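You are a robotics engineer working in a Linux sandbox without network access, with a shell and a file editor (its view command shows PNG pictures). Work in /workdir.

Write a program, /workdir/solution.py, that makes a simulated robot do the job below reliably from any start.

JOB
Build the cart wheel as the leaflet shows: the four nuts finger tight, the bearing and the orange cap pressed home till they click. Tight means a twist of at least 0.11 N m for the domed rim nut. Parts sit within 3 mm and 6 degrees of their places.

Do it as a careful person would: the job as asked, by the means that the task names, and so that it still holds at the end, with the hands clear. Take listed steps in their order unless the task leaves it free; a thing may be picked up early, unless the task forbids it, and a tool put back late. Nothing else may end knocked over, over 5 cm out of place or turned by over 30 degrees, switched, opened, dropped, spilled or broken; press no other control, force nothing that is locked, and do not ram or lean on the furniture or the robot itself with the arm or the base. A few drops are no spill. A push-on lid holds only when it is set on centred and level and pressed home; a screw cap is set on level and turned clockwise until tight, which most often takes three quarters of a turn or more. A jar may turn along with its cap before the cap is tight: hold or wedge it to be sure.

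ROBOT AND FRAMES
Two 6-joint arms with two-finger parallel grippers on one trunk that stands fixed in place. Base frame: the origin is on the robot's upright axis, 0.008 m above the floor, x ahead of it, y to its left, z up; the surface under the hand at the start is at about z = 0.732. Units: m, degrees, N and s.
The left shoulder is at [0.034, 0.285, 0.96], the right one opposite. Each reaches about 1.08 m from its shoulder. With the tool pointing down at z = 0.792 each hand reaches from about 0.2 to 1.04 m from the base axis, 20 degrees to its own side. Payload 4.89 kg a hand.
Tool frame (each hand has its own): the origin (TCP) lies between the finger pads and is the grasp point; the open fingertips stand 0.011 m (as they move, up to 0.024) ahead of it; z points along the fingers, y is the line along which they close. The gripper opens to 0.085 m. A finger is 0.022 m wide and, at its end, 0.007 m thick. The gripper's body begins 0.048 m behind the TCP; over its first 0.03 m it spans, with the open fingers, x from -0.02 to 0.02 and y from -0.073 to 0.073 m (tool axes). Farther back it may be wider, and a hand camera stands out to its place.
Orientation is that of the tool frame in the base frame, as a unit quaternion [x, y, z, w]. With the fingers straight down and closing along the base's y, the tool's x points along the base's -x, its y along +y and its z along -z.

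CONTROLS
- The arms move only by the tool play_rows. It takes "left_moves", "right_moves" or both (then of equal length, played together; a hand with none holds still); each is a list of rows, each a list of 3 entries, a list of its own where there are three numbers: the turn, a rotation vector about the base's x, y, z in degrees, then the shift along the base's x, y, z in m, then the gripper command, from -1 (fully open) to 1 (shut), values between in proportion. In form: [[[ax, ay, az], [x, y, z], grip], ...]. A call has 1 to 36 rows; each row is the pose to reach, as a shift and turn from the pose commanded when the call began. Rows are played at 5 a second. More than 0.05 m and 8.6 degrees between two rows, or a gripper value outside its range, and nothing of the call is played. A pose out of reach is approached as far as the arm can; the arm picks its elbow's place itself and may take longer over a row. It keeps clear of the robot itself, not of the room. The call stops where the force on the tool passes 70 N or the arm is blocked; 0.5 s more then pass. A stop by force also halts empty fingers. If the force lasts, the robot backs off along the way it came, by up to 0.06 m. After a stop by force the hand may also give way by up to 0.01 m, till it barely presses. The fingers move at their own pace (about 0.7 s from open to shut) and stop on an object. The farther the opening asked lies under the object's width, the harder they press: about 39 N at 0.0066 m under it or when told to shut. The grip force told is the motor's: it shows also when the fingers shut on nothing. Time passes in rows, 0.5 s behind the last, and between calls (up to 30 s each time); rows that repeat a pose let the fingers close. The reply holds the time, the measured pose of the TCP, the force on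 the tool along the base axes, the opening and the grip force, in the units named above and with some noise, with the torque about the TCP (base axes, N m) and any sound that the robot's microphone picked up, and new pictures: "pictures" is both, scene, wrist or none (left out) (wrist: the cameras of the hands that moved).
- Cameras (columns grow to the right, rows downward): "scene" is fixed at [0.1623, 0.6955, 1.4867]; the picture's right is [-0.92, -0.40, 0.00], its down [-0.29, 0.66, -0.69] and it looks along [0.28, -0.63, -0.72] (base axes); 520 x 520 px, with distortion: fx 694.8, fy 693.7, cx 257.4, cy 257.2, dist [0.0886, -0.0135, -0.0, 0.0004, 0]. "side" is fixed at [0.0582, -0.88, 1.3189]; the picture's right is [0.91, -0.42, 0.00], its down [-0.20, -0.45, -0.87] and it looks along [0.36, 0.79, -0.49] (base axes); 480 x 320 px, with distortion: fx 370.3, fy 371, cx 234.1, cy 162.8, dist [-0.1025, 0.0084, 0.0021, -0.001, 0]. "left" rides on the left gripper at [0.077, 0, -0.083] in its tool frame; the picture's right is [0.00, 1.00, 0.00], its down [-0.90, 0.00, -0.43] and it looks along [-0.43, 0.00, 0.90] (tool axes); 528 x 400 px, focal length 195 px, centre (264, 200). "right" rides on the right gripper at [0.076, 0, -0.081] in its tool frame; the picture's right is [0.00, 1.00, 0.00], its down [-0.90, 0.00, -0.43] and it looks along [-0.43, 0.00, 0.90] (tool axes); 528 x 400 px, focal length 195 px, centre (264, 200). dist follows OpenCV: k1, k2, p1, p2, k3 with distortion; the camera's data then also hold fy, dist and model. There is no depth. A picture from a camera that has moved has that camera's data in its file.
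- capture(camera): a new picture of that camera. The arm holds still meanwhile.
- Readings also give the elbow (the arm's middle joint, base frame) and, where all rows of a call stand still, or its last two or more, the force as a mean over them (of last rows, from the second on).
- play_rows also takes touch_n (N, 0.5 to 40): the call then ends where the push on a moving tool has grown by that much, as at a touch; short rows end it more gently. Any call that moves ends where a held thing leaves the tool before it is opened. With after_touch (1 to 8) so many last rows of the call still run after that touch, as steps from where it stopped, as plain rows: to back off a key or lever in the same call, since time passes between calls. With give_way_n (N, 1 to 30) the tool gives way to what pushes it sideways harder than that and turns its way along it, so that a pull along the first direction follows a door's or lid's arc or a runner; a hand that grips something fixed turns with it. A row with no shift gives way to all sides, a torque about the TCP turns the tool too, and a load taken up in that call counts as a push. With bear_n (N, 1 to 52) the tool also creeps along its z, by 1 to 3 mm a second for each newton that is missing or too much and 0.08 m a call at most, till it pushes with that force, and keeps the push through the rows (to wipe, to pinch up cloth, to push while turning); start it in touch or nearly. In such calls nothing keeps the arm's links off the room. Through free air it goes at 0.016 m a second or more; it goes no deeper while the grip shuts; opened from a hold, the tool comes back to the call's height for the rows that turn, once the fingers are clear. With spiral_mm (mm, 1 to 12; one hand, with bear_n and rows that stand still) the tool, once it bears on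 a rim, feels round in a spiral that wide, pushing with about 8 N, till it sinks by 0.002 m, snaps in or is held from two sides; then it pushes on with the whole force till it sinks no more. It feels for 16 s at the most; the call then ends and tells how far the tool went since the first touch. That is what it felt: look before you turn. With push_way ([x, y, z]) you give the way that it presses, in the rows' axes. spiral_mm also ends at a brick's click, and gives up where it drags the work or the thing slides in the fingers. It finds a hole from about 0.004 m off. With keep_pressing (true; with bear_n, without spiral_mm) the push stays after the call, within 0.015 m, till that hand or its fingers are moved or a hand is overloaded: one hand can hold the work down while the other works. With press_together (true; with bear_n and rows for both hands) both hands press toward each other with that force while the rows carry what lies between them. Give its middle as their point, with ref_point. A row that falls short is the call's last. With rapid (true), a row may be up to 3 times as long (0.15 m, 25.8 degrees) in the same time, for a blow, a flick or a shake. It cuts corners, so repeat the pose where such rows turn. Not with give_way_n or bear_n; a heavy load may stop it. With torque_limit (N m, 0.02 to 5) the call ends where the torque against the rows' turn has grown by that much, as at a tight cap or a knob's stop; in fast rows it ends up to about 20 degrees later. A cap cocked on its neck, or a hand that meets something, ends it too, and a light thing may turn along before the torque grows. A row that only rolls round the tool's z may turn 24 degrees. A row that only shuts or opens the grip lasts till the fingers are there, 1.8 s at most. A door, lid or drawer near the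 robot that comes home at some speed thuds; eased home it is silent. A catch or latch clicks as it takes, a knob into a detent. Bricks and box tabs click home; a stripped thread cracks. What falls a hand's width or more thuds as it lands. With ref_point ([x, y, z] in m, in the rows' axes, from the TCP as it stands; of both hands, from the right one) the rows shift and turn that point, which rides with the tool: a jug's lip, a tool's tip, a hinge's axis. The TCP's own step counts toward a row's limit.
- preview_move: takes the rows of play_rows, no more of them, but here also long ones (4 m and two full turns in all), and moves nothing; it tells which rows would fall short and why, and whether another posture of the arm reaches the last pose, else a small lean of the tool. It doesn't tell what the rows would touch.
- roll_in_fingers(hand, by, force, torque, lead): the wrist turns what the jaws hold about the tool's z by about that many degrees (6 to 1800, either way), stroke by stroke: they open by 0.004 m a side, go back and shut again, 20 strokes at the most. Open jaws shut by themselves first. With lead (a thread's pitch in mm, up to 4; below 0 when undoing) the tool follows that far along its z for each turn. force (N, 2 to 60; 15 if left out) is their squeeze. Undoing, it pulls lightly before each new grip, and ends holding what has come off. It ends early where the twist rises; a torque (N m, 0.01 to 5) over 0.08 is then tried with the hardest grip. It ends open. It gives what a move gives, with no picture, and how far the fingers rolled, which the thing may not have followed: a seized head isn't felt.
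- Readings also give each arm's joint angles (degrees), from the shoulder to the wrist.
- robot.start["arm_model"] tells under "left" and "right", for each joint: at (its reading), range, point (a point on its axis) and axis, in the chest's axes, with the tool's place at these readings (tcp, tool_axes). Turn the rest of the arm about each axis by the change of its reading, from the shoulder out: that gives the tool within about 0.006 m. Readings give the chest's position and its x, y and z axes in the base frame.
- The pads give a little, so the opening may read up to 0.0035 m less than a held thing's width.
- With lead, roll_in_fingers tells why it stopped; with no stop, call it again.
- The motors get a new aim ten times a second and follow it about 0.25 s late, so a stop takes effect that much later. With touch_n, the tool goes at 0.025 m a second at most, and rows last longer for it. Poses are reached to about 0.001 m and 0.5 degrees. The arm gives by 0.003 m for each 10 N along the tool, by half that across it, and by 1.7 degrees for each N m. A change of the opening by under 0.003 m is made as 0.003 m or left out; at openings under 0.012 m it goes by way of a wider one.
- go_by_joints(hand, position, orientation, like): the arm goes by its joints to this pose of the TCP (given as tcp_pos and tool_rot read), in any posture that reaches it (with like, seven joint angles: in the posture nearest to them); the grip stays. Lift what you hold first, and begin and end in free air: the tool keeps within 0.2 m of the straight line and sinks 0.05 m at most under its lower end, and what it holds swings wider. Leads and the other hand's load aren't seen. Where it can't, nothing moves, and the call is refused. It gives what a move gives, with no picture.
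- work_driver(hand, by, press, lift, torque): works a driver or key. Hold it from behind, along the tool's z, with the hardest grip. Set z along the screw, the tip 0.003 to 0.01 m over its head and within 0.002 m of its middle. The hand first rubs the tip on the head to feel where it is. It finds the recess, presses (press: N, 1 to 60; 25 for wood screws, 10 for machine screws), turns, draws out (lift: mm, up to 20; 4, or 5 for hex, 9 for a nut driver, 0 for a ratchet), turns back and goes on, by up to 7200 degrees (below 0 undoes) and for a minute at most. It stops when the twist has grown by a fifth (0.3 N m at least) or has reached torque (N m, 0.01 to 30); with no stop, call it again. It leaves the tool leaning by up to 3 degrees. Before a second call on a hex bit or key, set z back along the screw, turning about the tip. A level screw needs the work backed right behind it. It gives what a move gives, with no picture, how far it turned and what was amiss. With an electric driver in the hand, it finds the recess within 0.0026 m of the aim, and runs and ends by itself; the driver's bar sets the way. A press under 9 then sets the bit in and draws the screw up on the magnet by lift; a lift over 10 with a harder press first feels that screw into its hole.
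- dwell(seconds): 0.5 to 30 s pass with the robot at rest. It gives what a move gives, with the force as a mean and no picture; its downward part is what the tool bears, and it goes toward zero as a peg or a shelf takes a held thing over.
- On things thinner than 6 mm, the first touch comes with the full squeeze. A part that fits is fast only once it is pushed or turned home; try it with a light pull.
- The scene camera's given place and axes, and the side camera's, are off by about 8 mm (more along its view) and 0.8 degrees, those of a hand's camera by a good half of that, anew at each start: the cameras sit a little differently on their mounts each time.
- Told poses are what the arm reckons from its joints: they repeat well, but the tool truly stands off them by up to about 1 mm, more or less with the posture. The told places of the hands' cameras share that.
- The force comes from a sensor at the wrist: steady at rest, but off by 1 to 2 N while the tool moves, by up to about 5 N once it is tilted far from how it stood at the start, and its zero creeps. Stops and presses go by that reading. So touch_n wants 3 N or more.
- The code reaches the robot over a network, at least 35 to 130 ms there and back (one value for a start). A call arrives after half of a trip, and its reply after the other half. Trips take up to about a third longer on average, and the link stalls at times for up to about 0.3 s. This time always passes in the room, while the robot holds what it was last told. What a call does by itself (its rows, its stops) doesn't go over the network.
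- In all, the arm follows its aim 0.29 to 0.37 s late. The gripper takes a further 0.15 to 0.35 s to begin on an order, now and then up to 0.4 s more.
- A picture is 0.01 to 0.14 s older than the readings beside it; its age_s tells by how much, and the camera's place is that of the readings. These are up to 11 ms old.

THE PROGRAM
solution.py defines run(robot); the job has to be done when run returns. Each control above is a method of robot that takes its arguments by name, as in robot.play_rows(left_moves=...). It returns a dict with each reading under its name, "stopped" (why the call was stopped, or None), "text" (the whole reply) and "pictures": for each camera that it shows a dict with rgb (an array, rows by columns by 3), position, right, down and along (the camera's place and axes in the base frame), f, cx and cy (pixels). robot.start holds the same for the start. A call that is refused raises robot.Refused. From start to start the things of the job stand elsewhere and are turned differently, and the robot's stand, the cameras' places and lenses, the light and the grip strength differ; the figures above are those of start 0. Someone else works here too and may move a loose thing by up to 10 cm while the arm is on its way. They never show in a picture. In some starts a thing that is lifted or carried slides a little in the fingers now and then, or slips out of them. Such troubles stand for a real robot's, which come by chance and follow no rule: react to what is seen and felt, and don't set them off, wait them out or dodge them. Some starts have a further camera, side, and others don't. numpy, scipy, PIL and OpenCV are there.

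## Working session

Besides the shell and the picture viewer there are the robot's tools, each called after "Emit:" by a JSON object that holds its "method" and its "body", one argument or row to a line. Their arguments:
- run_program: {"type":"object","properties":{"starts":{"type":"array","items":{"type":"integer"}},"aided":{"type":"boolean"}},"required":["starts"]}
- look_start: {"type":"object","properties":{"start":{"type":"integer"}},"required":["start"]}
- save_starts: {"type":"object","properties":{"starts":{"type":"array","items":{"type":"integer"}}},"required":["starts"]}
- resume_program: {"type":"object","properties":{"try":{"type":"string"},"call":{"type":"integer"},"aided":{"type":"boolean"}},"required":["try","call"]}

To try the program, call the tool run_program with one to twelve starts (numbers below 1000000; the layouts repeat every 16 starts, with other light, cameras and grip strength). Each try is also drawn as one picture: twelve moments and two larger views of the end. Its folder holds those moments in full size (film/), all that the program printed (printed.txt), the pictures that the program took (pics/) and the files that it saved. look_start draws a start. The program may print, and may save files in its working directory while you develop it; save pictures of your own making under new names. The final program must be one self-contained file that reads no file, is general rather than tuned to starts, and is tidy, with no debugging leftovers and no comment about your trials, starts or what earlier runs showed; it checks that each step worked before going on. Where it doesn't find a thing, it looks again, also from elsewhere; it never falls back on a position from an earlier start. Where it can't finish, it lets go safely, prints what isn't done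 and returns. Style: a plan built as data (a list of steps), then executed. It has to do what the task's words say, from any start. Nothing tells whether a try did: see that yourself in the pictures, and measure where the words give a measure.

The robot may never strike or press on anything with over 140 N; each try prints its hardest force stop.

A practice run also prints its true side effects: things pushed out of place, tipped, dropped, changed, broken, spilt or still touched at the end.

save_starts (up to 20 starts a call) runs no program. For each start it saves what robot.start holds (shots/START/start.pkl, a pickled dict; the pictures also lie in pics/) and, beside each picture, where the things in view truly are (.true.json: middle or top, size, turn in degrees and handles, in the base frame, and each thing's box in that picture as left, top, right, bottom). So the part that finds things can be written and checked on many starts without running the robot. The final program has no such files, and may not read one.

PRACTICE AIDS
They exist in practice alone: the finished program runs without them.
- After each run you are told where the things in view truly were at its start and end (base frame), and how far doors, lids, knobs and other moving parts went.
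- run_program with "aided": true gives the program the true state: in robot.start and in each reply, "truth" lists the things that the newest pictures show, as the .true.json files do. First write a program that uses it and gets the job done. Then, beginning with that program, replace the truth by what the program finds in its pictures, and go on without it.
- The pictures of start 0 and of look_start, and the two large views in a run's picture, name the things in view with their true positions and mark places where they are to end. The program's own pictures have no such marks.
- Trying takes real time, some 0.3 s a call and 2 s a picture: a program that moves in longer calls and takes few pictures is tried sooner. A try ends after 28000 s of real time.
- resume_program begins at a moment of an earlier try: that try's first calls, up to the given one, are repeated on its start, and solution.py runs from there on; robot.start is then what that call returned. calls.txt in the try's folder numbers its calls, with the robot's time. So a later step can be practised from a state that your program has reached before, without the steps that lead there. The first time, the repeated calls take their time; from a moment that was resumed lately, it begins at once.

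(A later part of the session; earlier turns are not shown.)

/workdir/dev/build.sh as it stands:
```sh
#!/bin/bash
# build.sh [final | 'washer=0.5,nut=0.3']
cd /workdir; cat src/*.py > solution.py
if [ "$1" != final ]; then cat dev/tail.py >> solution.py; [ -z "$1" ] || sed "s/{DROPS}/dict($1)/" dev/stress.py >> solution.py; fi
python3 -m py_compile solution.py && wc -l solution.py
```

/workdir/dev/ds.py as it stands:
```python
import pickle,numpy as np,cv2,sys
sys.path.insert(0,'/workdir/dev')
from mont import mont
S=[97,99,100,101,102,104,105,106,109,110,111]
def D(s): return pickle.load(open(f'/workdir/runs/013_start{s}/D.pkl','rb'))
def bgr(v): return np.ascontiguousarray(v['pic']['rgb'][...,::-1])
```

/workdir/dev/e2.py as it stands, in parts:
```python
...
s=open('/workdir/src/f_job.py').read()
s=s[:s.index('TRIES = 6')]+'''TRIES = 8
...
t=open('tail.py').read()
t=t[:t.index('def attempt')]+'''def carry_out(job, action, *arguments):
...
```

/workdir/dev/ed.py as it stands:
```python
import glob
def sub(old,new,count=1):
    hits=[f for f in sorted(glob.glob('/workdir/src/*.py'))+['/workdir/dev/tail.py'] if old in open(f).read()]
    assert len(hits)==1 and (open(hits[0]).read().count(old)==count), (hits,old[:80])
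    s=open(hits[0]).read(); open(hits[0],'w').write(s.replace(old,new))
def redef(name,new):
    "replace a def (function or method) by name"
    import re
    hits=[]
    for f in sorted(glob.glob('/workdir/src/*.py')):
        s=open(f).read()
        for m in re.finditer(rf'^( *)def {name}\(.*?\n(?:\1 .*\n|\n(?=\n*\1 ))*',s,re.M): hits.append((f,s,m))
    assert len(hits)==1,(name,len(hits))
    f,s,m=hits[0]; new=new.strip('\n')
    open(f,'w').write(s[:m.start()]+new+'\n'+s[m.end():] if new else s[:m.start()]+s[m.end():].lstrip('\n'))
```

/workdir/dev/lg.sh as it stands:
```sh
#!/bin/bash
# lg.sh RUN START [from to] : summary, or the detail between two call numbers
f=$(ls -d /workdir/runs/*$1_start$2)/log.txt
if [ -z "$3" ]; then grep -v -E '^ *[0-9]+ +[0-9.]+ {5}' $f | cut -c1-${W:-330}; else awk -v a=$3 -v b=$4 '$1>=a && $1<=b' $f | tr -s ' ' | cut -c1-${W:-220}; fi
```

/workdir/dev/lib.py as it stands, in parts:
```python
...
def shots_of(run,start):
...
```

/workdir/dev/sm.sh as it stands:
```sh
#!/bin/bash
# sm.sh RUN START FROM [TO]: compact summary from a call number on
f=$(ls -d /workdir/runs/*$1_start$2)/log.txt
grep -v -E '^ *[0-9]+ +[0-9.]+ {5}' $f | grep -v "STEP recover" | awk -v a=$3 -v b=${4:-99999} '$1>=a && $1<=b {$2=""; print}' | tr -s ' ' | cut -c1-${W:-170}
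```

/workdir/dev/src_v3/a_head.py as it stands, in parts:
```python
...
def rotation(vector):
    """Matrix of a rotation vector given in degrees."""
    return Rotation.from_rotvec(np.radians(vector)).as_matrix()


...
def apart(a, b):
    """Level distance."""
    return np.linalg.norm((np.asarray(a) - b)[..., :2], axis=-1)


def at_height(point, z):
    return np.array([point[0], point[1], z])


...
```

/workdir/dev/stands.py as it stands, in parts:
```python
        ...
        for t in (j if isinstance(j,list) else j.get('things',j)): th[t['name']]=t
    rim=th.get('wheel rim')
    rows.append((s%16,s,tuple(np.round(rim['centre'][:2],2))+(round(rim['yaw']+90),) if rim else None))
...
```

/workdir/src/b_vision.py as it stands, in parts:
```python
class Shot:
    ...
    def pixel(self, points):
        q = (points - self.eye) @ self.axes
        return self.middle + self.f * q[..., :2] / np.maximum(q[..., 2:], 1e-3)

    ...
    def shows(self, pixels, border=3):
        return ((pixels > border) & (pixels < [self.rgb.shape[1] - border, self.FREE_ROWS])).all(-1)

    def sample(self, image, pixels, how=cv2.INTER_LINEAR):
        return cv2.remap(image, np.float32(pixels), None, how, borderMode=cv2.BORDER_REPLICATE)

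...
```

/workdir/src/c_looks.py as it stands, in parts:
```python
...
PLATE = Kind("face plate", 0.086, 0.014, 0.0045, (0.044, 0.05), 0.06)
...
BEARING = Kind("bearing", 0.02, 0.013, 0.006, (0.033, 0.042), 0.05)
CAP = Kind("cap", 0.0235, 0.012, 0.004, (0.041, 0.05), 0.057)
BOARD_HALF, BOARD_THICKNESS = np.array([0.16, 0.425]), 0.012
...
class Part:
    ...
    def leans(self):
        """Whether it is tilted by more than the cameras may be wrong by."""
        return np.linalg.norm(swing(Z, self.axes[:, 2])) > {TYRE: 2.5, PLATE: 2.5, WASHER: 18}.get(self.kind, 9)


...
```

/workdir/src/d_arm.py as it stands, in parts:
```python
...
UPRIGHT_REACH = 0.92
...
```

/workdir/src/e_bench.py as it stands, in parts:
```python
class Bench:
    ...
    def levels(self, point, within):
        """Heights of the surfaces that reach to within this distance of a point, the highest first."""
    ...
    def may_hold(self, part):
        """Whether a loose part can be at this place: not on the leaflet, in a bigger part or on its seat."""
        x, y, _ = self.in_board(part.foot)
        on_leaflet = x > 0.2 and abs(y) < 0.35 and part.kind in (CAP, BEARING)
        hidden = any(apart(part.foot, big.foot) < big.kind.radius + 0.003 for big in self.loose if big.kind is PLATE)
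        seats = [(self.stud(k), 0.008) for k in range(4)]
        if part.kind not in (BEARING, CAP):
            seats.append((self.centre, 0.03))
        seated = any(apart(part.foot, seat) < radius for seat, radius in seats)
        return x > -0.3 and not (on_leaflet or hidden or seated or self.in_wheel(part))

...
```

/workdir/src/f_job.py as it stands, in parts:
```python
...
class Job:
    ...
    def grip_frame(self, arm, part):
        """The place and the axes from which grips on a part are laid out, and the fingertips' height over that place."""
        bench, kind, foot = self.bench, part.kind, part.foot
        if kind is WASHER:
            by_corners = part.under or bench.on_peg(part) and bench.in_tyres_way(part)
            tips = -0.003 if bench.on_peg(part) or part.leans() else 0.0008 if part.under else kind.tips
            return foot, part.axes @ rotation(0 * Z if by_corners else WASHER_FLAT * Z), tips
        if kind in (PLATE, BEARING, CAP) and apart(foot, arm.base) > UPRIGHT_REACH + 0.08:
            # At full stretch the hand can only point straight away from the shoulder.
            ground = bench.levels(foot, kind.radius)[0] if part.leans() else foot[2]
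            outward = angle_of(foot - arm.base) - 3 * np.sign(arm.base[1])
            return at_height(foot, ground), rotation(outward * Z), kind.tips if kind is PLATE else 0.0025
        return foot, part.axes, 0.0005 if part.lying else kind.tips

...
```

```bash
cd /workdir && cat src/c_looks.py; cat dev/lib.py
```

```text
@dataclass(frozen=True)
class Kind:
    """A part of the kit: its size, and how it is gripped (fingertips over its foot, openings)."""
    name: str
    radius: float
    height: float
    tips: float
    widths: tuple
    opening: float
    shut: float = 0.0


TYRE = Kind("tyre", 0.125, 0.053, 0.023, (0.044, 0.057), 0.075)
PLATE = Kind("face plate", 0.086, 0.014, 0.0045, (0.044, 0.05), 0.06)
WASHER = Kind("washer", 0.0115, 0.0022, -0.0002, (0.0204, 0.024), 0.029, 0.0192)
NUT = Kind("nut", 0.0066, 0.017, 0.002, (0.0105, 0.0205), 0.023)
TUBE = Kind("spacer tube", 0.011, 0.042, 0.03, (0.019, 0.049), 0.032)
BEARING = Kind("bearing", 0.02, 0.013, 0.006, (0.033, 0.042), 0.05)
CAP = Kind("cap", 0.0235, 0.012, 0.004, (0.041, 0.05), 0.057)

BOARD_HALF, BOARD_THICKNESS = np.array([0.16, 0.425]), 0.012
PEG_ROW, PEG_ROW_HALF, PEG_SEAT = -0.128, 0.16, 0.009
DRUM_RADIUS, DRUM_TOP, PLATE_TOP, HUB_TOP = 0.0727, 0.0557, 0.0588, 0.076
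STUD_CIRCLE, STUD_TOP, THREAD_PITCH = 0.054, 0.0711, 0.00125
TYRE_BORE, TYRE_TOP, COLLAR_RADIUS, TUBE_BORE = 0.074, 0.055, 0.024, 0.008
TOPS = {TUBE: 0.064, BEARING: 0.078, CAP: 0.082}  # over the rim's foot, when they are home
WASHER_FLAT = 22.5  # degrees from one of the washer's eight corners to the middle of a side
WASHER_PINCH = 0.0201  # a harder grip squeezes a flat washer out from under the pads
NUT_CORNERS = 0.0139  # a wider grip than this is across the nut's corners


@dataclass(eq=False)
class Part:
    """A part as it rests: the point under its middle, its axes (x along it if it lies), the part that it covers."""
    kind: Kind
    foot: np.ndarray
    axes: np.ndarray
    lying: bool = False
    score: float = 0.0
    under: "Part" = None
    sure: bool = False

    def points(self):
        radius, height = self.kind.radius, self.kind.height
        if self.lying:
            local = np.array(list(itertools.product((-height / 2, height / 2), (-radius, radius), (0, 2 * radius))))
        else:
            local = rings((radius, 0), (radius, height), (radius / 2, 0), (radius / 2, height), count=24)[0]
        return self.foot + local @ self.axes.T

    def leans(self):
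        """Whether it is tilted by more than the cameras may be wrong by."""
        return np.linalg.norm(swing(Z, self.axes[:, 2])) > {TYRE: 2.5, PLATE: 2.5, WASHER: 18}.get(self.kind, 9)


@dataclass(frozen=True)
class Look:
    """How a small part shows from above in one stance: a pattern (over x, y in mm) in a colour map."""
    kind: Kind
    lying: bool
    cue: str
    height: float
    extent: int
    enough: float
    pattern: callable
    turns: range = range(1)
    may_lean: bool = False
    shift: float = 0.0

    @functools.lru_cache(None)
    def template(self, turn=0):
        """The pattern at 1 mm a pixel, and the pixels of it that count."""
        size = 2 * self.extent + 1
        x, y = (np.mgrid[:4 * size, :4 * size] + 0.5) / 4 - size / 2
        c, s, _ = heading(turn)
        fine = np.float32(self.pattern(c * x + s * y, c * y - s * x, np.hypot(x, y)))
        image = cv2.GaussianBlur(cv2.resize(fine, (size, size), interpolation=cv2.INTER_AREA), (0, 0), 0.8)
        used = cv2.dilate(np.float32(abs(image) > 0.15), cv2.getStructuringElement(cv2.MORPH_ELLIPSE, (9, 9)))
        image = (image - image[used > 0].mean()) * used
        return image / np.linalg.norm(image), used


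LOOKS = (
    Look(NUT, True, "grey", 0.0125, 15, 0.7, lambda x, y, r: (abs(y) < 4) & (r < 8.8), range(0, 180, 20), shift=0.001),
    Look(NUT, False, "grey", 0.016, 13, 0.68, lambda x, y, r: (r < 4.4) + 0.3 * (r < 7)),
    Look(NUT, True, "glints", 0.008, 15, 0.68, lambda x, y, r: (abs(y) < 7) & (r < 10), range(0, 180, 20)),
    Look(NUT, False, "glints", 0.01, 13, 0.72, lambda x, y, r: r < 7.5),
    Look(TUBE, True, "grey", 0.021, 29, 0.78, lambda x, y, r: (abs(x) < 21) & (abs(y) < 8), range(0, 180, 15), True),
    Look(TUBE, False, "grey", 0.042, 16, 0.65, lambda x, y, r: (r > 8.3) & (r < 11)),
    Look(TUBE, False, "glints", 0.042, 16, 0.62, lambda x, y, r: (r > 7.3) & (r < 11.7)),
    Look(WASHER, False, "brass", 0.0022, 17, 0.75, lambda x, y, r: (r > 4.3) & (r < 11.5), may_lean=True),
    Look(WASHER, False, "mirror", 0.0022, 17, 0.8, lambda x, y, r: (r > 4.3) & (r < 11.5), may_lean=True),
    Look(BEARING, False, "red", 0.013, 25, 0.65, lambda x, y, r: (abs(r - 13) < 2) - 0.25 * (abs(r - 14) < 6),
         may_lean=True),
    Look(CAP, False, "red", 0.0075, 30, 0.8, lambda x, y, r: r < 24, may_lean=True),
)
FAINT = 0.035


def top_view(shots, cue, centre, half):
    """A colour map of the level through centre at 1 mm a pixel, blended from the shots."""
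    rows, columns = np.ceil(np.broadcast_to(half, 2) * 1000).astype(int)
    points = centre + np.mgrid[-rows:rows + 1, -columns:columns + 1, :1].T[0].swapaxes(0, 1) / 1000
    total, count = 0, 0
    for shot in shots:
        pixels = shot.pixel(points)
        seen = shot.shows(pixels)
        total, count = total + (seen + 1e-3) * shot.sample(shot.cue(cue), pixels), count + seen + 1e-3
    return np.float32(total / count), points, count > 0.5


def spot(shots, look, centre, half):
    """Places on the level through centre where a part may rest."""
    image, points, seen = top_view(shots, look.cue, centre + look.height * Z, half + look.extent / 1000)
    scores = []
    for turn in look.turns:
        template, used = look.template(turn)
        spread = cv2.filter2D(image ** 2, -1, used) - cv2.filter2D(image, -1, used) ** 2 / used.sum()
        scores.append(cv2.filter2D(image, -1, template) / np.sqrt(abs(spread) + used.sum() * FAINT ** 2))
    best, turns = np.max(scores, 0) * seen, np.argmax(scores, 0)
    inside = (abs(points - centre)[..., :2] <= half).all(-1)
    peaks = (best == cv2.dilate(best, np.ones((17, 17)))) & (best > 0.75 * look.enough) & inside
    return [Part(look.kind, points[i, j] - look.height * Z, rotation(look.turns[turns[i, j]] * Z), look.lying, best[i, j])
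            for i, j in np.argwhere(peaks)]


def refine(shots, look, part):
    """The place and lie for which the part's pattern fits all shots best."""
    template, used = look.template()
    pattern = template[used > 0]
    local = np.pad(np.argwhere(used > 0) - look.extent, ((0, 0), (0, 1))) / 1000
    free = np.array([look.may_lean and not look.lying, look.may_lean, look.lying])
    top = part.foot + look.height * part.axes[:, 2]
    shots = [shot for shot in shots if shot.shows(shot.pixel(top + local @ part.axes.T)).mean() > 0.9]
    if len(shots) < 2:
        return replace(part, score=0)

    def pose(x):
        return top + x[:3] / 1000, part.axes @ rotation(3 * x[3:] * free)

    def samples(x):
        place, axes = pose(x)
        values = np.array([map_coordinates(shot.cue(look.cue), shot.pixel(place + local @ axes.T).T[::-1], float, 1, "nearest")
                           for shot in shots])
        values -= values.mean(1, keepdims=True)
        return values / np.sqrt((values ** 2).sum(1, keepdims=True) + len(local) * FAINT ** 2)

    def misses(x):
        return np.append(samples(x) - pattern, x * 0.002)

    def slopes(x):
        return np.array([misses(x + step) - misses(x - step) for step in 0.2 * np.eye(6)]).T / 0.4

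    x = least_squares(misses, np.zeros(6), slopes, max_nfev=20, ftol=1e-4).x
    place, axes = pose(x)
    if look.kind is NUT and look.lying and dome_lead(shots, place, axes) < 0:
        axes = axes @ rotation(180 * Z)
    values = samples(x)
    two_agree = np.sort(values @ pattern)[-2] > 0.47
    score = two_agree * (unit(values.mean(0)) @ pattern) * np.linalg.norm(values, axis=1).max()
    return Part(look.kind, place + axes @ [look.shift, 0, -look.height], axes, look.lying, score)


def dome_lead(shots, top, axes):
    """Above zero if a lying nut's dome is at its x end: the flat is evenly lit, the dome is not."""
    strip = top + grid(0, (0.0071, 0.0021, 0), 0.0005).reshape(29, -1, 3) @ axes.T
    lead = 0
    for shot in shots:
        light = shot.sample(shot.cue("light"), shot.pixel(strip))
        uneven = (light - light[11:18].mean(0)) ** 2
        lead += np.log((np.sqrt(uneven[21:28].mean()) + 0.005) / (np.sqrt(uneven[1:8].mean()) + 0.005))
    return lead


def distinct(parts):
    """Of sightings that overlap, the best."""
    kept = []
    for part in sorted(parts, key=lambda part: -part.score):
        if all(apart(part.foot, other.foot) > 0.008 + max(part.kind.radius, other.kind.radius) for other in kept):
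            kept.append(part)
    return kept


def placed(outline, foot, axes):
    return foot + outline[0] @ axes.T, outline[1] @ axes.T


DRUM_OUTLINE = rings((DRUM_RADIUS, DRUM_TOP), count=90)
RIM_OUTLINE = rings((DRUM_RADIUS, DRUM_TOP), (0.019, HUB_TOP), count=24)
CIRCLES = {TYRE: [(0.1245, 0.0405), (0.0751, 0.003)], PLATE: [(PLATE.radius, 0.0026), (COLLAR_RADIUS, PLATE.height)]}
OUTLINES = {kind: rings(*circles, count=36) for kind, circles in CIRCLES.items()}


def stud_outline(centre, turn, shot):
    """The flanks of the four studs as a camera sees them."""
    studs = centre + STUD_CIRCLE * heading(turn + 90 * np.arange(4))
    flanks = 0.004 * unit(np.cross(Z, studs - shot.eye))
    points = np.concatenate([studs + side * flanks + h * Z for side in (-1, 1) for h in np.linspace(0.06, 0.07, 5)])
    return points, np.tile(Z, (len(points), 1))


def hole_outline(plate, turn):
    points, tangents = rings((0.0045, 0.0026), count=12)
    holes = STUD_CIRCLE * heading(turn + 90 * np.arange(4))
    return placed(((holes[:, None] + points).reshape(-1, 3), np.tile(tangents, (4, 1))), plate.foot, plate.axes)


def board_outline(centre, turn):
    corners = BOARD_HALF * np.array([[1, 1], [-1, 1], [-1, -1], [1, -1], [1, 1]])
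    sides = [np.pad(np.linspace(a, b, 30)[1:-1], ((0, 0), (0, 1))) for a, b in zip(corners, corners[1:])]
    return placed((np.vstack(sides), unit(np.vstack([np.gradient(side, axis=0) for side in sides]))), centre, rotation(turn * Z))


def best_turn(shots, outline_of):
    """The turn, within a quarter, at which a fourfold outline fits."""
    turn = max(range(90), key=lambda turn: agreement(shots, lambda shot: outline_of(turn, shot)))
    return np.degrees(fit_outline(shots, lambda x, shot: outline_of(np.degrees(x[0]), shot), np.radians([turn]), (2, 1.5))[0])


def fit_round(shots, kind, stances):
    """The tyre or the plate, from the stances (lean, feet) that fit the shots best."""
    def outline_of(x, shot):
        return placed(OUTLINES[kind], x[:3], rotation(np.degrees([x[3], x[4], 0])))

    def best(lean, feet, blur):
        return *best_place(shots, placed(OUTLINES[kind], 0, rotation(lean)), feet, blur), lean

    parts = []
    for foot, _, lean in sorted((best(*stance, 2.5) for stance in stances), key=lambda found: -found[1])[:4]:
        foot = best(lean, grid(foot, 0.013, (0.004, 0.004, 0.006)), 2)[0]
        x = fit_outline(shots, outline_of, np.append(foot, np.radians(lean[:2])), (4, 3, 2, 1.5), lambda x: x[3:] * 10)
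        part = Part(kind, x[:3], rotation(np.degrees([x[3], x[4], 0])))
        part.score = agreement(shots, lambda _: placed(rings(CIRCLES[kind][0]), part.foot, part.axes))
        parts.append(part)
    return max(parts, key=lambda part: part.score)


def fit_mount(shots, centre):
    """The rim's foot and the camera's true seat, from views of the drum's edge from all round."""
    found = []
    for shot in shots:
        seen_at, _ = best_place([shot], RIM_OUTLINE, grid(centre, 0.024 * np.ones(3), 0.002), 1.5)
        seen_at = fit_outline([shot], lambda x, _: placed(DRUM_OUTLINE, x, np.eye(3)), seen_at)
        found.append(shot.nearest_edges(placed(DRUM_OUTLINE, seen_at, np.eye(3)), 1.5))

    def outline_of(x, shot):
        shot.remount(x[3:])
        return placed(DRUM_OUTLINE, x[:3], np.eye(3))

    def prior(x):
        return x[3:] / 0.04

    x = fit_edges(shots, found, outline_of, np.append(centre, np.zeros(6)), 3, prior)
    x = fit_outline(shots, outline_of, x, prior=prior)
    if min(agreement([shot], lambda shot: outline_of(x, shot)) for shot in shots) < 0.25:
        raise Trouble("the rim's edge does not fit the pictures")
    return x[:3], x[3:]
import sys,time,glob; sys.path.insert(0,'/workdir/dev')
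from ds import *
exec(''.join(open(f).read() for f in sorted(glob.glob('/workdir/src/*.py'))))
np.set_printoptions(precision=1,suppress=True,linewidth=190)
M=pickle.load(open('/workdir/dev/M.pkl','rb'))
def setup(s):
    d=D(s); top=M[s,'cal'][:3]; zb=top[2]-0.0557
    wood=np.median(d['sur2']['pic']['rgb'][60:228].reshape(-1,3),0)
    return d,top,zb,lambda k:Shot(d[k]['pic'],M[s,'cal'][3:],wood)
def shots_of(run,start):
    out={}
    with open(glob.glob(f'/workdir/runs/*{run}_start{start}/shots.pkl')[0],'rb') as f:
        while True:
            try: n,pic,mount,wood,truth,b=pickle.load(f)
            except EOFError: break
            out[n]=(pic,mount,wood,truth,b)
    class G(dict):
        def __call__(s,n):
            pic,mount,wood,truth,b=s[n]; x=Shot(dict(pic,rgb=cv2.imdecode(pic['rgb'],1)),mount,wood); x.truth=truth; x.b=b; x.raw=np.ascontiguousarray(cv2.imdecode(pic['rgb'],1)[...,::-1]); return x
    return G(out)
def ortho(x,c,half,im=None,res=0.0004):
    P=grid(np.array(c),(half,half,0),res); n=int(round(len(P)**.5)); return x.sample(x.raw if im is None else im,x.pixel(P.reshape(n,n,3)),cv2.INTER_CUBIC)
def g8(a,k=300): return np.clip(128+k*a,0,255).astype(np.uint8)
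```

```bash
cd /workdir/dev && cat > t1.py <<'E'
from lib import *
G=shots_of('047',155)
ks=[k for k in sorted(G) if 430<=k<=470][:6]
print(ks)
ims=[G(k).raw[:230] for k in ks]
cv2.imwrite('/workdir/dev/p_155.png',np.vstack([np.hstack(ims[:2]),np.hstack(ims[2:4]),np.hstack(ims[4:6])]))
E
python3 t1.py; W=900 ./sm.sh 047 155 73 73 | head -1 | cut -c240-; W=200 ./sm.sh 047 155 100 429 | grep "survey <" | grep -v washer | cut -c1-150
```

```text
[431, 432, 433, 435, 437, 438]
 -89. -132. 0.] 0.90> <bearing [ 140. -470. -12.] 0.89> <washer [-128. -80. 4.] 0.89> <washer [-128. 106. 4.] 0.89> <washer [-128. 43. 4.] 0.89> <tube [-159. -336. 0.] 0.71> <nut lying [-231. 98. -12.] 0.70>
144 survey <nut lying [ -90. -180. 0.] 0.94>
152 survey <nut lying [-220. -102. -12.] 0.82> <nut lying [-225. -121. -12.] 0.67>
234 survey <nut lying [-142. -119. 0.] 0.94>
301 survey <nut lying [-143. -118. 0.] 0.94>
316 survey <nut [ -30. -240. 0.] 0.00>
380 survey <nut [ -30. -210. 0.] 0.00>
```

View /workdir/dev/p_155.png

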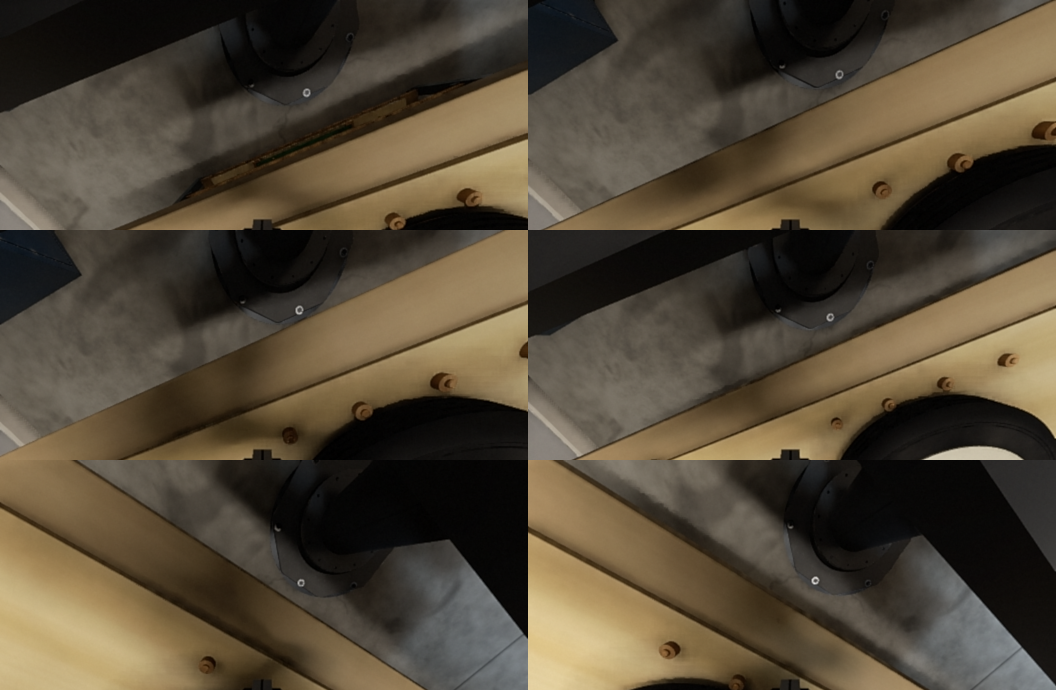

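```bash
cd /workdir/dev && cat > t2.py <<'E'
from lib import *
import os,re
rows=[]
runs=sorted(glob.glob('/workdir/runs/04[0-7]_start*'))+sorted(glob.glob('/workdir/runs/03[2-9]_start*'))
seen=set()
for r in runs:
    m=re.search(r'(\d+)_start(\d+)',r); run,st=m.group(1),int(m.group(2))
    if st%16 in seen or not os.path.exists(r+'/shots.pkl'): continue
    try: G=shots_of(run,st)
    except Exception as e: continue
    ks=[k for k in sorted(G) if G[k][4] is not None and G[k][3] and 50<k<110]
    if not ks: continue
    rim=[t for k in ks for t in G[k][3] if t['name']=='wheel rim']
    if not rim: continue
    rim=rim[0]; c=np.array(rim['centre'])-0.046*Z; R=rotation((rim['yaw']+90)*Z)
    P=c+np.stack(np.meshgrid(np.arange(-0.1,-0.36,-0.002),np.arange(0.1,-0.5,-0.002),[0],indexing='ij'),-1)[:,:,0]@R.T
    tot=np.zeros(P.shape);cnt=np.zeros(P.shape[:2])
    for k in ks:
        x=G(k); px=x.pixel(P); s=x.shows(px); tot+=x.sample(x.raw,px)*s[...,None]; cnt+=s
    im=np.uint8(tot/np.maximum(cnt,1)[...,None]); cv2.putText(im,str(st),(3,125),0,.5,(0,0,255),1); im[50,::6]=(0,0,255); im[75,::6]=(255,0,0)
    rows.append(im); seen.add(st%16)
while len(rows)%4: rows.append(rows[0]*0)
cv2.imwrite('p_edges.png',np.vstack([np.hstack(rows[i:i+4]) for i in range(0,len(rows),4)]))
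E
python3 t2.py
```

```text
(no output)
```

View /workdir/dev/p_edges.png

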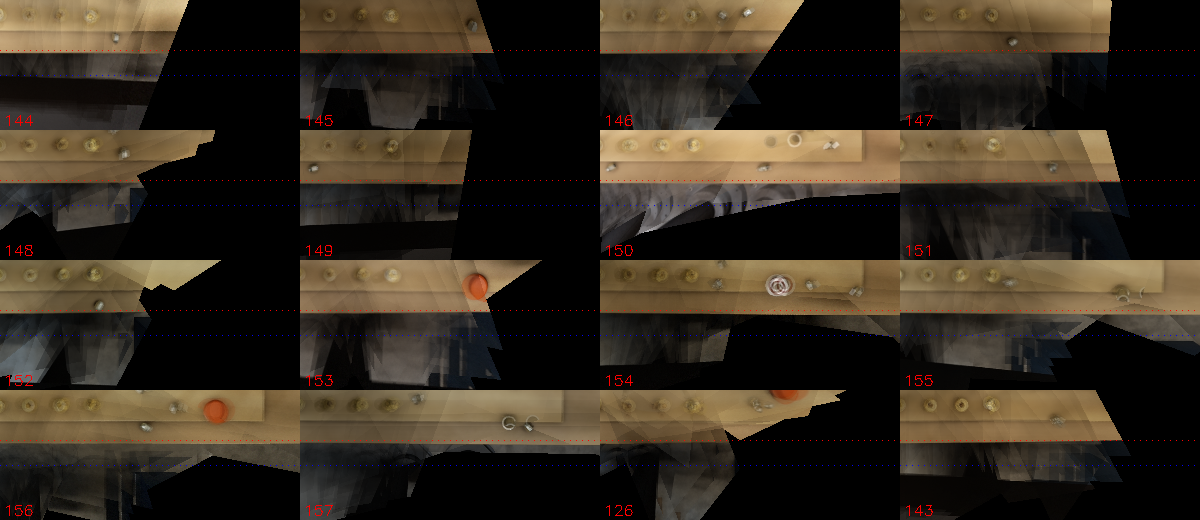

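```bash
cd /workdir/dev && python3 - <<'E'
from ed import *
sub("BOARD_HALF, BOARD_THICKNESS = np.array([0.16, 0.425]), 0.012","BOARD_HALF, BOARD_THICKNESS, TABLE_EDGE = np.array([0.16, 0.425]), 0.012, -0.21")
sub("        return x > -0.3 and not (","        return x > TABLE_EDGE and not (")
sub('"""Whether a loose part can be at this place: not on the leaflet, in a bigger part or on its seat."""','"""Whether a loose part can be here: not off the table, on the leaflet, in a bigger part or on its seat."""')
sub('''        if kind in (PLATE, BEARING, CAP) and apart(foot, arm.base) > UPRIGHT_REACH + 0.08:
''','''        if kind in (PLATE, BEARING, CAP) and apart(foot, arm.base) > UPRIGHT_REACH + 0.08 and not part.leans():
''')
sub('''            ground = bench.levels(foot, kind.radius)[0] if part.leans() else foot[2]
''','')
sub("return at_height(foot, ground), rotation(outward * Z)","return foot, rotation(outward * Z)")
E
./build.sh
```

```text
1698 solution.py
```

Emit:
{"method": "run_program", "body": {
  "starts": [2070,2086],
  "aided": true
}}

```text
start 2070: the program ran to its end; ended at 1817 s after 948 calls; force stops 0; side effects: none; picture: runs/048_start2070/film.png
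truly, at the start (base frame, m): flat-free tyre middle [0.594, 0.293, 0.769], turned 78.0 degrees; rim face plate middle [1.028, -0.131, 0.75], turned -54.0 degrees; bearing spacer tube middle [0.88, -0.253, 0.764], turned 133.0 degrees; rim washer middle [0.619, 0.046, 0.753], turned -51.0 degrees; rim washer middle [0.658, -0.002, 0.753], turned -51.0 degrees; rim washer middle [0.697, -0.05, 0.753], turned -51.0 degrees; rim washer middle [0.736, -0.098, 0.753], turned -51.0 degrees; wheel bearing middle [1.071, -0.371, 0.738], turned -117.0 degrees; hub dust cap middle [1.129, -0.23, 0.747], turned -67.0 degrees; domed rim nut middle [0.6, -0.003, 0.738], turned -113.0 degrees; domed rim nut middle [0.921, -0.268, 0.75], turned 84.0 degrees; domed rim nut middle [0.792, -0.24, 0.738], turned -133.0 degrees; domed rim nut middle [0.913, -0.317, 0.75], turned -102.0 degrees; wheel rim middle [0.784, 0.045, 0.781], turned -51.0 degrees
truly, at the end (base frame, m): flat-free tyre middle [0.783, 0.047, 0.772], turned -42.0 degrees; rim face plate middle [0.783, 0.046, 0.806], turned -51.0 degrees; bearing spacer tube middle [0.783, 0.045, 0.786], turned 159.0 degrees; rim washer middle [0.777, -0.007, 0.803], turned 9.0 degrees; rim washer middle [0.73, 0.052, 0.803], turned -107.0 degrees; rim washer middle [0.789, 0.1, 0.803], turned -59.0 degrees; rim washer middle [0.836, 0.041, 0.803], turned -126.0 degrees; wheel bearing middle [0.783, 0.046, 0.815], turned -150.0 degrees; hub dust cap middle [0.783, 0.046, 0.82], turned 144.0 degrees; domed rim nut middle [0.777, -0.007, 0.813], turned 112.0 degrees; domed rim nut middle [0.729, 0.052, 0.813], turned 113.0 degrees; domed rim nut middle [0.788, 0.1, 0.813], turned -5.0 degrees; domed rim nut middle [0.836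, 0.041, 0.813], turned 53.0 degrees
The wheel is built.
172:face plate slipped out of fingers; 203:face plate slipped out of fingers; 520:nut slipped out of fingers; 800:right hand finds no way to grip ca;

start 2086: the program ran to its end; ended at 1727 s after 912 calls; force stops 0; side effects: none; picture: runs/048_start2086/film.png
truly, at the start (base frame, m): flat-free tyre middle [0.594, 0.293, 0.769], turned 78.0 degrees; rim face plate middle [1.028, -0.131, 0.75], turned -54.0 degrees; bearing spacer tube middle [0.88, -0.253, 0.764], turned 133.0 degrees; rim washer middle [0.619, 0.046, 0.753], turned -51.0 degrees; rim washer middle [0.658, -0.002, 0.753], turned -51.0 degrees; rim washer middle [0.697, -0.05, 0.753], turned -51.0 degrees; rim washer middle [0.736, -0.098, 0.753], turned -51.0 degrees; wheel bearing middle [1.071, -0.371, 0.738], turned -117.0 degrees; hub dust cap middle [1.129, -0.23, 0.747], turned -67.0 degrees; domed rim nut middle [0.6, -0.003, 0.738], turned -113.0 degrees; domed rim nut middle [0.921, -0.268, 0.75], turned 84.0 degrees; domed rim nut middle [0.792, -0.24, 0.738], turned -133.0 degrees; domed rim nut middle [0.913, -0.317, 0.75], turned -102.0 degrees; wheel rim middle [0.784, 0.045, 0.781], turned -51.0 degrees; cart wheel kit board middle [0.784, 0.045, 0.747], turned -51.0 degrees
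truly, at the end (base frame, m): flat-free tyre middle [0.783, 0.046, 0.772], turned -40.0 degrees; rim face plate middle [0.783, 0.046, 0.806], turned -50.0 degrees; bearing spacer tube middle [0.783, 0.045, 0.786], turned 170.0 degrees; rim washer middle [0.729, 0.05, 0.803], turned -66.0 degrees; rim washer middle [0.787, 0.1, 0.803], turned 0.0 degrees; rim washer middle [0.778, -0.008, 0.803], turned -22.0 degrees; wheel bearing middle [0.783, 0.046, 0.815], turned -89.0 degrees; hub dust cap middle [0.783, 0.046, 0.82], turned -132.0 degrees; domed rim nut middle [0.787, 0.1, 0.813], turned -1.0 degrees; domed rim nut middle [0.729, 0.05, 0.813], turned 53.0 degrees; domed rim nut middle [0.779, -0.008, 0.813], turned -11.0 degrees; domed rim nut middle [0.837, 0.041, 0.813], turned 18.0 degrees
The wheel is built.
568:nut slipped out of fingers; 764:right hand finds no way to grip ca;
```

```bash
cd /workdir && dev/build.sh plate=1,tube=1,bearing=1,cap=1,within=0.055
```

```text
1724 solution.py
```

Emit:
{"method": "run_program", "body": {
  "starts": [158,159,160,161],
  "aided": true
}}

```text
start 158: the program ran to its end; ended at 2074 s after 1179 calls; force stops 0; side effects: none; picture: runs/049_start158/film.png
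truly, at the start (base frame, m): flat-free tyre middle [0.496, 0.259, 0.776], turned 14.0 degrees; rim face plate middle [0.672, -0.257, 0.757], turned -64.0 degrees; bearing spacer tube middle [0.552, -0.489, 0.759], turned 169.0 degrees; rim washer middle [0.444, 0.069, 0.76], turned -84.0 degrees; rim washer middle [0.451, 0.008, 0.76], turned -84.0 degrees; rim washer middle [0.458, -0.054, 0.76], turned -84.0 degrees; rim washer middle [0.465, -0.115, 0.76], turned -84.0 degrees; wheel bearing middle [0.647, -0.413, 0.757], turned -94.0 degrees; hub dust cap middle [0.519, -0.281, 0.756], turned 104.0 degrees; domed rim nut middle [0.527, -0.164, 0.757], turned 125.0 degrees; domed rim nut middle [0.541, -0.34, 0.757], turned 105.0 degrees; domed rim nut middle [0.483, -0.233, 0.759], turned -58.0 degrees; domed rim nut middle [0.466, -0.398, 0.757], turned -33.0 degrees; wheel rim middle [0.583, -0.021, 0.788], turned -84.0 degrees; cart wheel kit board middle [0.583, -0.021, 0.754], turned -84.0 degrees
truly, at the end (base frame, m): flat-free tyre middle [0.583, -0.019, 0.779], turned -64.0 degrees; rim face plate middle [0.583, -0.017, 0.813], turned -84.0 degrees; bearing spacer tube middle [0.559, -0.043, 0.82], turned -140.0 degrees; rim washer middle [0.541, 0.016, 0.81], turned -69.0 degrees; rim washer middle [0.617, 0.025, 0.81], turned -47.0 degrees; rim washer middle [0.549, -0.06, 0.81], turned -46.0 degrees; rim washer middle [0.625, -0.051, 0.81], turned -145.0 degrees; wheel bearing middle [0.583, -0.018, 0.822], turned -85.0 degrees; hub dust cap middle [0.583, -0.018, 0.827], turned 149.0 degrees; domed rim nut middle [0.617, 0.024, 0.82], turned -5.0 degrees; domed rim nut middle [0.541, 0.016, 0.82], turned 3.0 degrees; domed rim nut middle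 [0.549, -0.06, 0.82], turned 112.0 degrees; domed rim nut middle [0.625, -0.052, 0.82], turned -13.0 degrees
The wheel is built.
192:face plate slipped out of fingers; 616:spacer tube slipped out of fingers; 696:no spacer tube is to be seen; 759:right hand fell short of its aim; 827:no spacer tube is to be seen; 897:no spacer tube is to be seen; 1004:no spacer tube is to be seen; 1018:bearing slipped out of fingers; 1132:cap slipped out of fingers;

start 159: the program ran to its end; ended at 1878 s after 1030 calls; force stops 1, the hardest at 70 N; side effects: none; picture: runs/049_start159/film.png
truly, at the start (base frame, m): flat-free tyre middle [0.369, 0.373, 0.777], turned -85.0 degrees; rim face plate middle [0.526, -0.157, 0.758], turned -67.0 degrees; bearing spacer tube middle [0.317, -0.286, 0.772], turned -160.0 degrees; rim washer middle [0.315, 0.18, 0.761], turned -87.0 degrees; rim washer middle [0.319, 0.119, 0.761], turned -87.0 degrees; rim washer middle [0.323, 0.057, 0.761], turned -87.0 degrees; rim washer middle [0.327, -0.005, 0.761], turned -87.0 degrees; wheel bearing middle [0.637, -0.372, 0.745], turned 71.0 degrees; hub dust cap middle [0.386, -0.326, 0.757], turned -21.0 degrees; domed rim nut middle [0.385, -0.065, 0.757], turned 74.0 degrees; domed rim nut middle [0.367, -0.235, 0.757], turned -120.0 degrees; domed rim nut middle [0.305, -0.129, 0.757], turned 152.0 degrees; domed rim nut middle [0.439, -0.343, 0.757], turned -6.0 degrees; wheel rim middle [0.449, 0.083, 0.789], turned -87.0 degrees; cart wheel leaflet middle [0.81, 0.066, 0.871], turned -96.0 degrees; cart wheel kit board middle [0.449, 0.083, 0.755], turned -87.0 degrees
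truly, at the end (base frame, m): flat-free tyre middle [0.45, 0.082, 0.78], turned 58.0 degrees; rim face plate middle [0.451, 0.082, 0.814], turned -89.0 degrees; bearing spacer tube middle [0.45, 0.081, 0.794], turned 129.0 degrees; rim washer middle [0.412, 0.12, 0.811], turned -73.0 degrees; rim washer middle [0.488, 0.121, 0.811], turned 175.0 degrees; rim washer middle [0.413, 0.043, 0.811], turned -96.0 degrees; rim washer middle [0.49, 0.045, 0.811], turned -163.0 degrees; wheel bearing middle [0.45, 0.082, 0.822], turned 122.0 degrees; hub dust cap middle [0.45, 0.082, 0.827], turned -9.0 degrees; domed rim nut middle [0.488, 0.121, 0.82], turned 9.0 degrees; domed rim nut middle [0.412, 0.119, 0.82], turned 14.0 degrees; domed rim nut middle [0.413, 0.043, 0.82], turned 71.0 degrees; domed rim nut middle [0.489, 0.044, 0.82], turned 8.0 degrees
The wheel is built.
166:stopped in row 8 (left hand): forc; 167:tyre slipped out of fingers; 221:face plate slipped out of fingers; 652:spacer tube slipped out of fingers; 730:right hand fell short of its aim; 823:no spacer tube is to be seen; 891:right hand fell short of its aim; 945:bearing slipped out of fingers; 983:cap slipped out of fingers;

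start 160: the program ran to its end; ended at 1450 s after 803 calls; force stops 0; side effects: none; picture: runs/049_start160/film.png
truly, at the start (base frame, m): flat-free tyre middle [0.442, 0.24, 0.78], turned 180.0 degrees; rim face plate middle [0.493, -0.259, 0.761], turned -68.0 degrees; bearing spacer tube middle [0.558, -0.4, 0.775], turned -3.0 degrees; rim washer middle [0.292, 0.085, 0.764], turned -88.0 degrees; rim washer middle [0.294, 0.023, 0.764], turned -88.0 degrees; rim washer middle [0.296, -0.039, 0.764], turned -88.0 degrees; rim washer middle [0.298, -0.101, 0.764], turned -88.0 degrees; wheel bearing middle [0.565, -0.452, 0.754], turned -81.0 degrees; hub dust cap middle [0.384, -0.435, 0.76], turned 38.0 degrees; domed rim nut middle [0.253, -0.152, 0.748], turned -94.0 degrees; domed rim nut middle [0.301, -0.39, 0.76], turned 109.0 degrees; domed rim nut middle [0.327, -0.178, 0.76], turned 1.0 degrees; domed rim nut middle [0.34, -0.358, 0.76], turned -19.0 degrees; wheel rim middle [0.423, -0.016, 0.792], turned -88.0 degrees; cart wheel leaflet middle [0.771, -0.018, 0.875], turned -94.0 degrees; cart wheel kit board middle [0.423, -0.016, 0.758], turned -88.0 degrees
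truly, at the end (base frame, m): flat-free tyre middle [0.424, -0.016, 0.783], turned 102.0 degrees; rim face plate middle [0.424, -0.016, 0.817], turned 2.0 degrees; bearing spacer tube middle [0.424, -0.016, 0.797], turned -1.0 degrees; rim washer middle [0.387, -0.055, 0.814], turned -14.0 degrees; rim washer middle [0.384, 0.021, 0.814], turned -81.0 degrees; rim washer middle [0.461, 0.023, 0.814], turned -81.0 degrees; rim washer middle [0.464, -0.053, 0.814], turned -150.0 degrees; hub dust cap middle [0.424, -0.016, 0.831], turned -36.0 degrees; domed rim nut middle [0.387, -0.055, 0.823], turned 5.0 degrees; domed rim nut middle [0.463, -0.053, 0.823], turned -7.0 degrees; domed rim nut middle [0.461, 0.023, 0.823], turned 3.0 degrees; domed rim nut middle [0.385, 0.021, 0.823], turned 11.0 degrees
The wheel is built.
173:face plate slipped out of fingers; 628:spacer tube slipped out of fingers; 697:bearing slipped out of fingers; 756:cap slipped out of fingers;

start 161: the program ran to its end; ended at 2229 s after 1194 calls; force stops 1, the hardest at 70 N; side effects: none; picture: runs/049_start161/film.png
truly, at the start (base frame, m): flat-free tyre middle [0.527, 0.362, 0.78], turned 14.0 degrees; rim face plate middle [0.603, -0.207, 0.761], turned -64.0 degrees; bearing spacer tube middle [0.434, -0.446, 0.753], turned 8.0 degrees; rim washer middle [0.38, 0.122, 0.764], turned -84.0 degrees; rim washer middle [0.386, 0.061, 0.764], turned -84.0 degrees; rim washer middle [0.392, -0.001, 0.764], turned -84.0 degrees; rim washer middle [0.398, -0.063, 0.764], turned -84.0 degrees; wheel bearing middle [0.665, -0.395, 0.755], turned 7.0 degrees; hub dust cap middle [0.512, -0.458, 0.748], turned 66.0 degrees; domed rim nut middle [0.377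, -0.324, 0.749], turned 100.0 degrees; domed rim nut middle [0.401, -0.218, 0.761], turned 78.0 degrees; domed rim nut middle [0.453, -0.098, 0.761], turned -13.0 degrees; domed rim nut middle [0.41, -0.373, 0.761], turned 138.0 degrees; wheel rim middle [0.518, 0.03, 0.792], turned -84.0 degrees; cart wheel kit board middle [0.518, 0.03, 0.758], turned -84.0 degrees; cart wheel leaflet middle [0.825, 0.156, 0.875], turned -83.0 degrees
truly, at the end (base frame, m): flat-free tyre middle [0.518, 0.032, 0.783], turned -77.0 degrees; rim face plate middle [0.518, 0.032, 0.817], turned -85.0 degrees; bearing spacer tube middle [0.517, 0.031, 0.797], turned -115.0 degrees; rim washer middle [0.476, 0.065, 0.814], turned -70.0 degrees; rim washer middle [0.553, 0.073, 0.814], turned -45.0 degrees; rim washer middle [0.484, -0.01, 0.814], turned -92.0 degrees; rim washer middle [0.56, -0.003, 0.814], turned -144.0 degrees; wheel bearing middle [0.518, 0.031, 0.826], turned 65.0 degrees; hub dust cap middle [0.518, 0.031, 0.831], turned 105.0 degrees; domed rim nut middle [0.476, 0.066, 0.824], turned 3.0 degrees; domed rim nut middle [0.483, -0.01, 0.824], turned -1.0 degrees; domed rim nut middle [0.552, 0.073, 0.824], turned 61.0 degrees; domed rim nut middle [0.559, -0.003, 0.824], turned -3.0 degrees
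The wheel is built.
192:face plate slipped out of fingers; 694:spacer tube slipped out of fingers; 784:no spacer tube is to be seen; 848:no spacer tube is to be seen; 919:no spacer tube is to be seen; 1033:bearing slipped out of fingers; 1046:stopped in row 1 (right hand): for; 1059:right hand fell short of its aim; 1061:right hand fell short of its aim; 1073:right hand fell short of its aim; 1075:right hand fell short of its aim; 1087:cap slipped out of fingers; 1137:cap does not go into its seat; 1161:cap does not go into its seat;
```

```bash
cd /workdir && W=230 dev/lg.sh 049 159 160 185; echo; W=200 dev/lg.sh 049 161 1038 1062
```

```text
 160 269.4 play<glide l 9 [-68.5 194.1 88.2] F [-1. -0. -0.] Tz=0.02 w=75.2/0 
 161 272.7 play<lower l 13 [-68.1 194. 44.2] F [-0. 0. -0.] Tz=0.01 w=75.2/0 
 162 274.9 play<grip l 1 [-68.4 194.3 44. ] F [-4. -1. 10.] Tz=0.21 w=50.4/43 
 163 277.1 play<move l 7 [-68.6 194.2 51.1] F [-0. -0. -7.] Tz=0.0 w=50.4/42 
 163 277.1 take True 50.4
 164 279.2 play<move l 6 [-68.5 193.9 83.1] F [-0. -0. -6.] Tz=0.0 w=50.4/43 held[ 0.1 -0.5 0.6] tilt=0 
 166 281.5 play<glide l 12 [-91.2 29.2 157.1] F [ 0. 3. -4.] Tz=0.24 w=48.0/10 held[ 8.2 -3.8 31.6] tilt=6 the force on the tool passed its limit a 
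 166 281.5 TROUBLE fit_tyre stopped in row 8 (left hand): the force on the tool passed its limit at 70 N (the readings are from after the stop); the commanded pose is now the measured one
 166 281.5 STEP fit_tyre
 167 283.3 play<move l 5 [-90.2 29.9 176.3] F [-1. -1. -1.] Tz=0.0 w=0.0/35 held[ 0.3 -14.6 98.6] tilt=23 
 167 283.3 TROUBLE fit_tyre the tyre slipped out of the fingers
 167 283.3 STEP fit_tyre
 168 285.2 play<grip l 1 [-90.2 29.9 176.4] F [-1. -1. -1.] Tz=0.0 w=74.9/0 
 169 286.4 play<move l 2 [-90.5 30. 196.6] F [-0. -1. -2.] Tz=-0.02 w=74.9/0 
 171 288.6 play<glide l 6 [ 30. 33.9 230. ] F [ 0. -0. -1.] Tz=-0.01 w=74.9/0 PIC
 172 290.4 play<glide l 5 [ -2.7 -7.1 230.7] F [ 0. -0. -0.] Tz=0.02 w=74.9/0 PIC
 173 292.2 play<glide l 5 [ 48.3 -14.5 230.1] F [-0. 1. 0.] Tz=0.01 w=74.9/0 PIC
 173 292.2 find_big <tyre [ 2. 36. 44.] lean=21 s=0.94 err=[ -0.2 -11.1 64.7] dyaw=157 tilt=23>
 174 292.2 choose_grasp rough=True lean=21 roll=-78 open=75
 175 300.6 play<glide l 9 [-97.4 58.1 168.4] F [-1. -1. -1.] Tz=0.06 w=74.9/0 
 176 305.9 play<lower l 23 [-97.2 57. 81.8] F [-1. -0. 0.] Tz=0.05 w=74.9/0 
 177 308.6 play<grip l 1 [-96.9 57.1 82. ] F [-0. -1. 0.] Tz=0.11 w=49.9/42 
 178 310.7 play<move l 7 [-97.3 57. 89.6] F [-0. -1. -6.] Tz=0.01 w=49.9/42 
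 178 310.7 take True 49.9
 180 314.9 play<glide l 16 [-99.2 275.3 54.8] F [-0. -0. -6.] Tz=0.02 w=49.3/39 held[ 0.6 -0.7 2.1] tilt=2 
 181 316.5 play<lower l 10 [-99. 276.8 47.9] F [-0. 0. -6.] Tz=0.0 w=49.3/39 held[ 1.2 -1. 1.9] tilt=2 the force on the tool changed by as much 
 182 317.8 play<grip l 1 [-99.3 275.8 48.2] F [ 0. 0. -1.] Tz=0.0 w=60.5/0 
 183 319.1 play<move l 2 [-99.6 275.9 68.3] F [-1. -0. -0.] Tz=0.0 w=60.5/0 
 185 322.0 play<glide l 9 [ -5.6 249.6 230.5] F [-1. -0. -1.] Tz=0.0 w=60.5/0 PIC

1038 1932.0 play<glide r 5 [ 29.7 91.3 134.3] F [ 1. -0. 0.] Tz=0.03 w=50.5/0 PIC
1039 1933.9 play<glide r 5 [-11.3 54. 133.9] F [ 2. -0. 1.] Tz=0.03 w=50.5/0 PIC
1039 1933.9 inspect <bearing [ 1. -0. 71.] lean=15 s=0.95 err=[ 1.8 -0.4 6.8] dyaw=-40 tilt=14>
1040 1935.2 play<move r 2 [-11.3 54.3 159. ] F [ 1. -0. 0.] Tz=0.01 w=50.5/0 
1041 1937.4 play<glide r 7 [ 0.9 1. 120. ] F [ 1. -0. 0.] Tz=0.03 w=0.0/31 
1042 1939.2 play<lower r 11 [ 0.9 0.8 109.9] F [ 1. -1. 1.] Tz=0.03 w=0.0/31 the force on the tool changed by as much 
1042 1939.2 feel_height 85.7
1043 1939.2 choose_grasp rough=False lean=0 roll=-33 open=50
1044 1941.9 play<glide r 6 [ -0. 0.4 122.1] F [ 1. -0. 0.] Tz=0.01 w=49.9/0 
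1045 1944.2 play<lower r 7 [ 0.6 -0.2 101.4] F [ 1. -0. 0.] Tz=0.05 w=49.9/0 
1046 1947.4 play<grip r 1 [ 1.8 -6.1 115.7] F [ 2. -3. 14.] Tz=0.0 w=9.6/38 the force on the tool passed its limit a 
1046 1947.4 TROUBLE fit_bearing stopped in row 1 (right hand): the force on the tool passed its limit at 70 N (the readings are from after the stop); the commanded pose is now the measured one
1046 1947.4 STEP fit_bearing
1047 1949.3 play<grip r 1 [ 1.7 -7. 115.6] F [ 1. -0. 0.] Tz=0.03 w=18.0/0 
1049 1951.7 play<glide r 7 [ 58. -51.2 130.1] F [ 1. -0. 0.] Tz=0.02 w=18.0/0 PIC
1050 1953.5 play<glide r 5 [ 89.1 -4.3 134.4] F [ 1. -0. 0.] Tz=0.01 w=18.0/0 PIC
1051 1955.3 play<glide r 5 [ 33.8 -1.9 133.5] F [ 2. -1. 0.] Tz=0.03 w=18.0/0 PIC
1051 1955.3 inspect <bearing [ 1. -1. 71.] lean=17 s=0.94 err=[ 0.5 -1.1 7. ] dyaw=-47 tilt=16>
1052 1956.7 play<move r 2 [ 33.7 -1.8 159.4] F [ 1. -0. 0.] Tz=0.02 w=18.0/0 
1053 1958.5 play<glide r 5 [ 0.4 0.2 120.8] F [ 1. -1. 0.] Tz=0.03 w=0.0/30 
1054 1960.2 play<lower r 11 [ 1. 0.7 109.8] F [ 1. -0. 2.] Tz=0.02 w=0.0/30 the force on the tool changed by as much 
1054 1960.2 feel_height 85.6
1055 1960.2 choose_grasp rough=False lean=0 roll=-3 open=50
1056 1963.2 play<glide r 7 [ 0.8 0.6 122. ] F [ 1. -1. -0.] Tz=0.02 w=49.6/0 
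1057 1965.4 play<lower r 7 [ -0.1 0.2 101.9] F [ 1. -0. 1.] Tz=0.04 w=49.6/0 
1058 1967.0 play<grip r 1 [ 3.6 -5. 111.6] F [ 5. -18. 23.] Tz=0.06 w=13.6/37 
1059 1970.1 play<grip r 1 [ 4.2 -4.2 120.3] F [ 1. -0. 0.] Tz=0.03 w=49.9/0 
1059 1970.1 TROUBLE fit_bearing the right hand fell short of its aim
1059 1970.1 STEP fit_bearing
1061 1972.1 play<glide r 5 [ 84.4 31.8 115.1] F [ 1. -0. 0.] Tz=0.03 w=49.9/0 PIC
1061 1972.1 TROUBLE fit_bearing the right hand fell short of its aim
1061 1972.1 STEP fit_bearing
```

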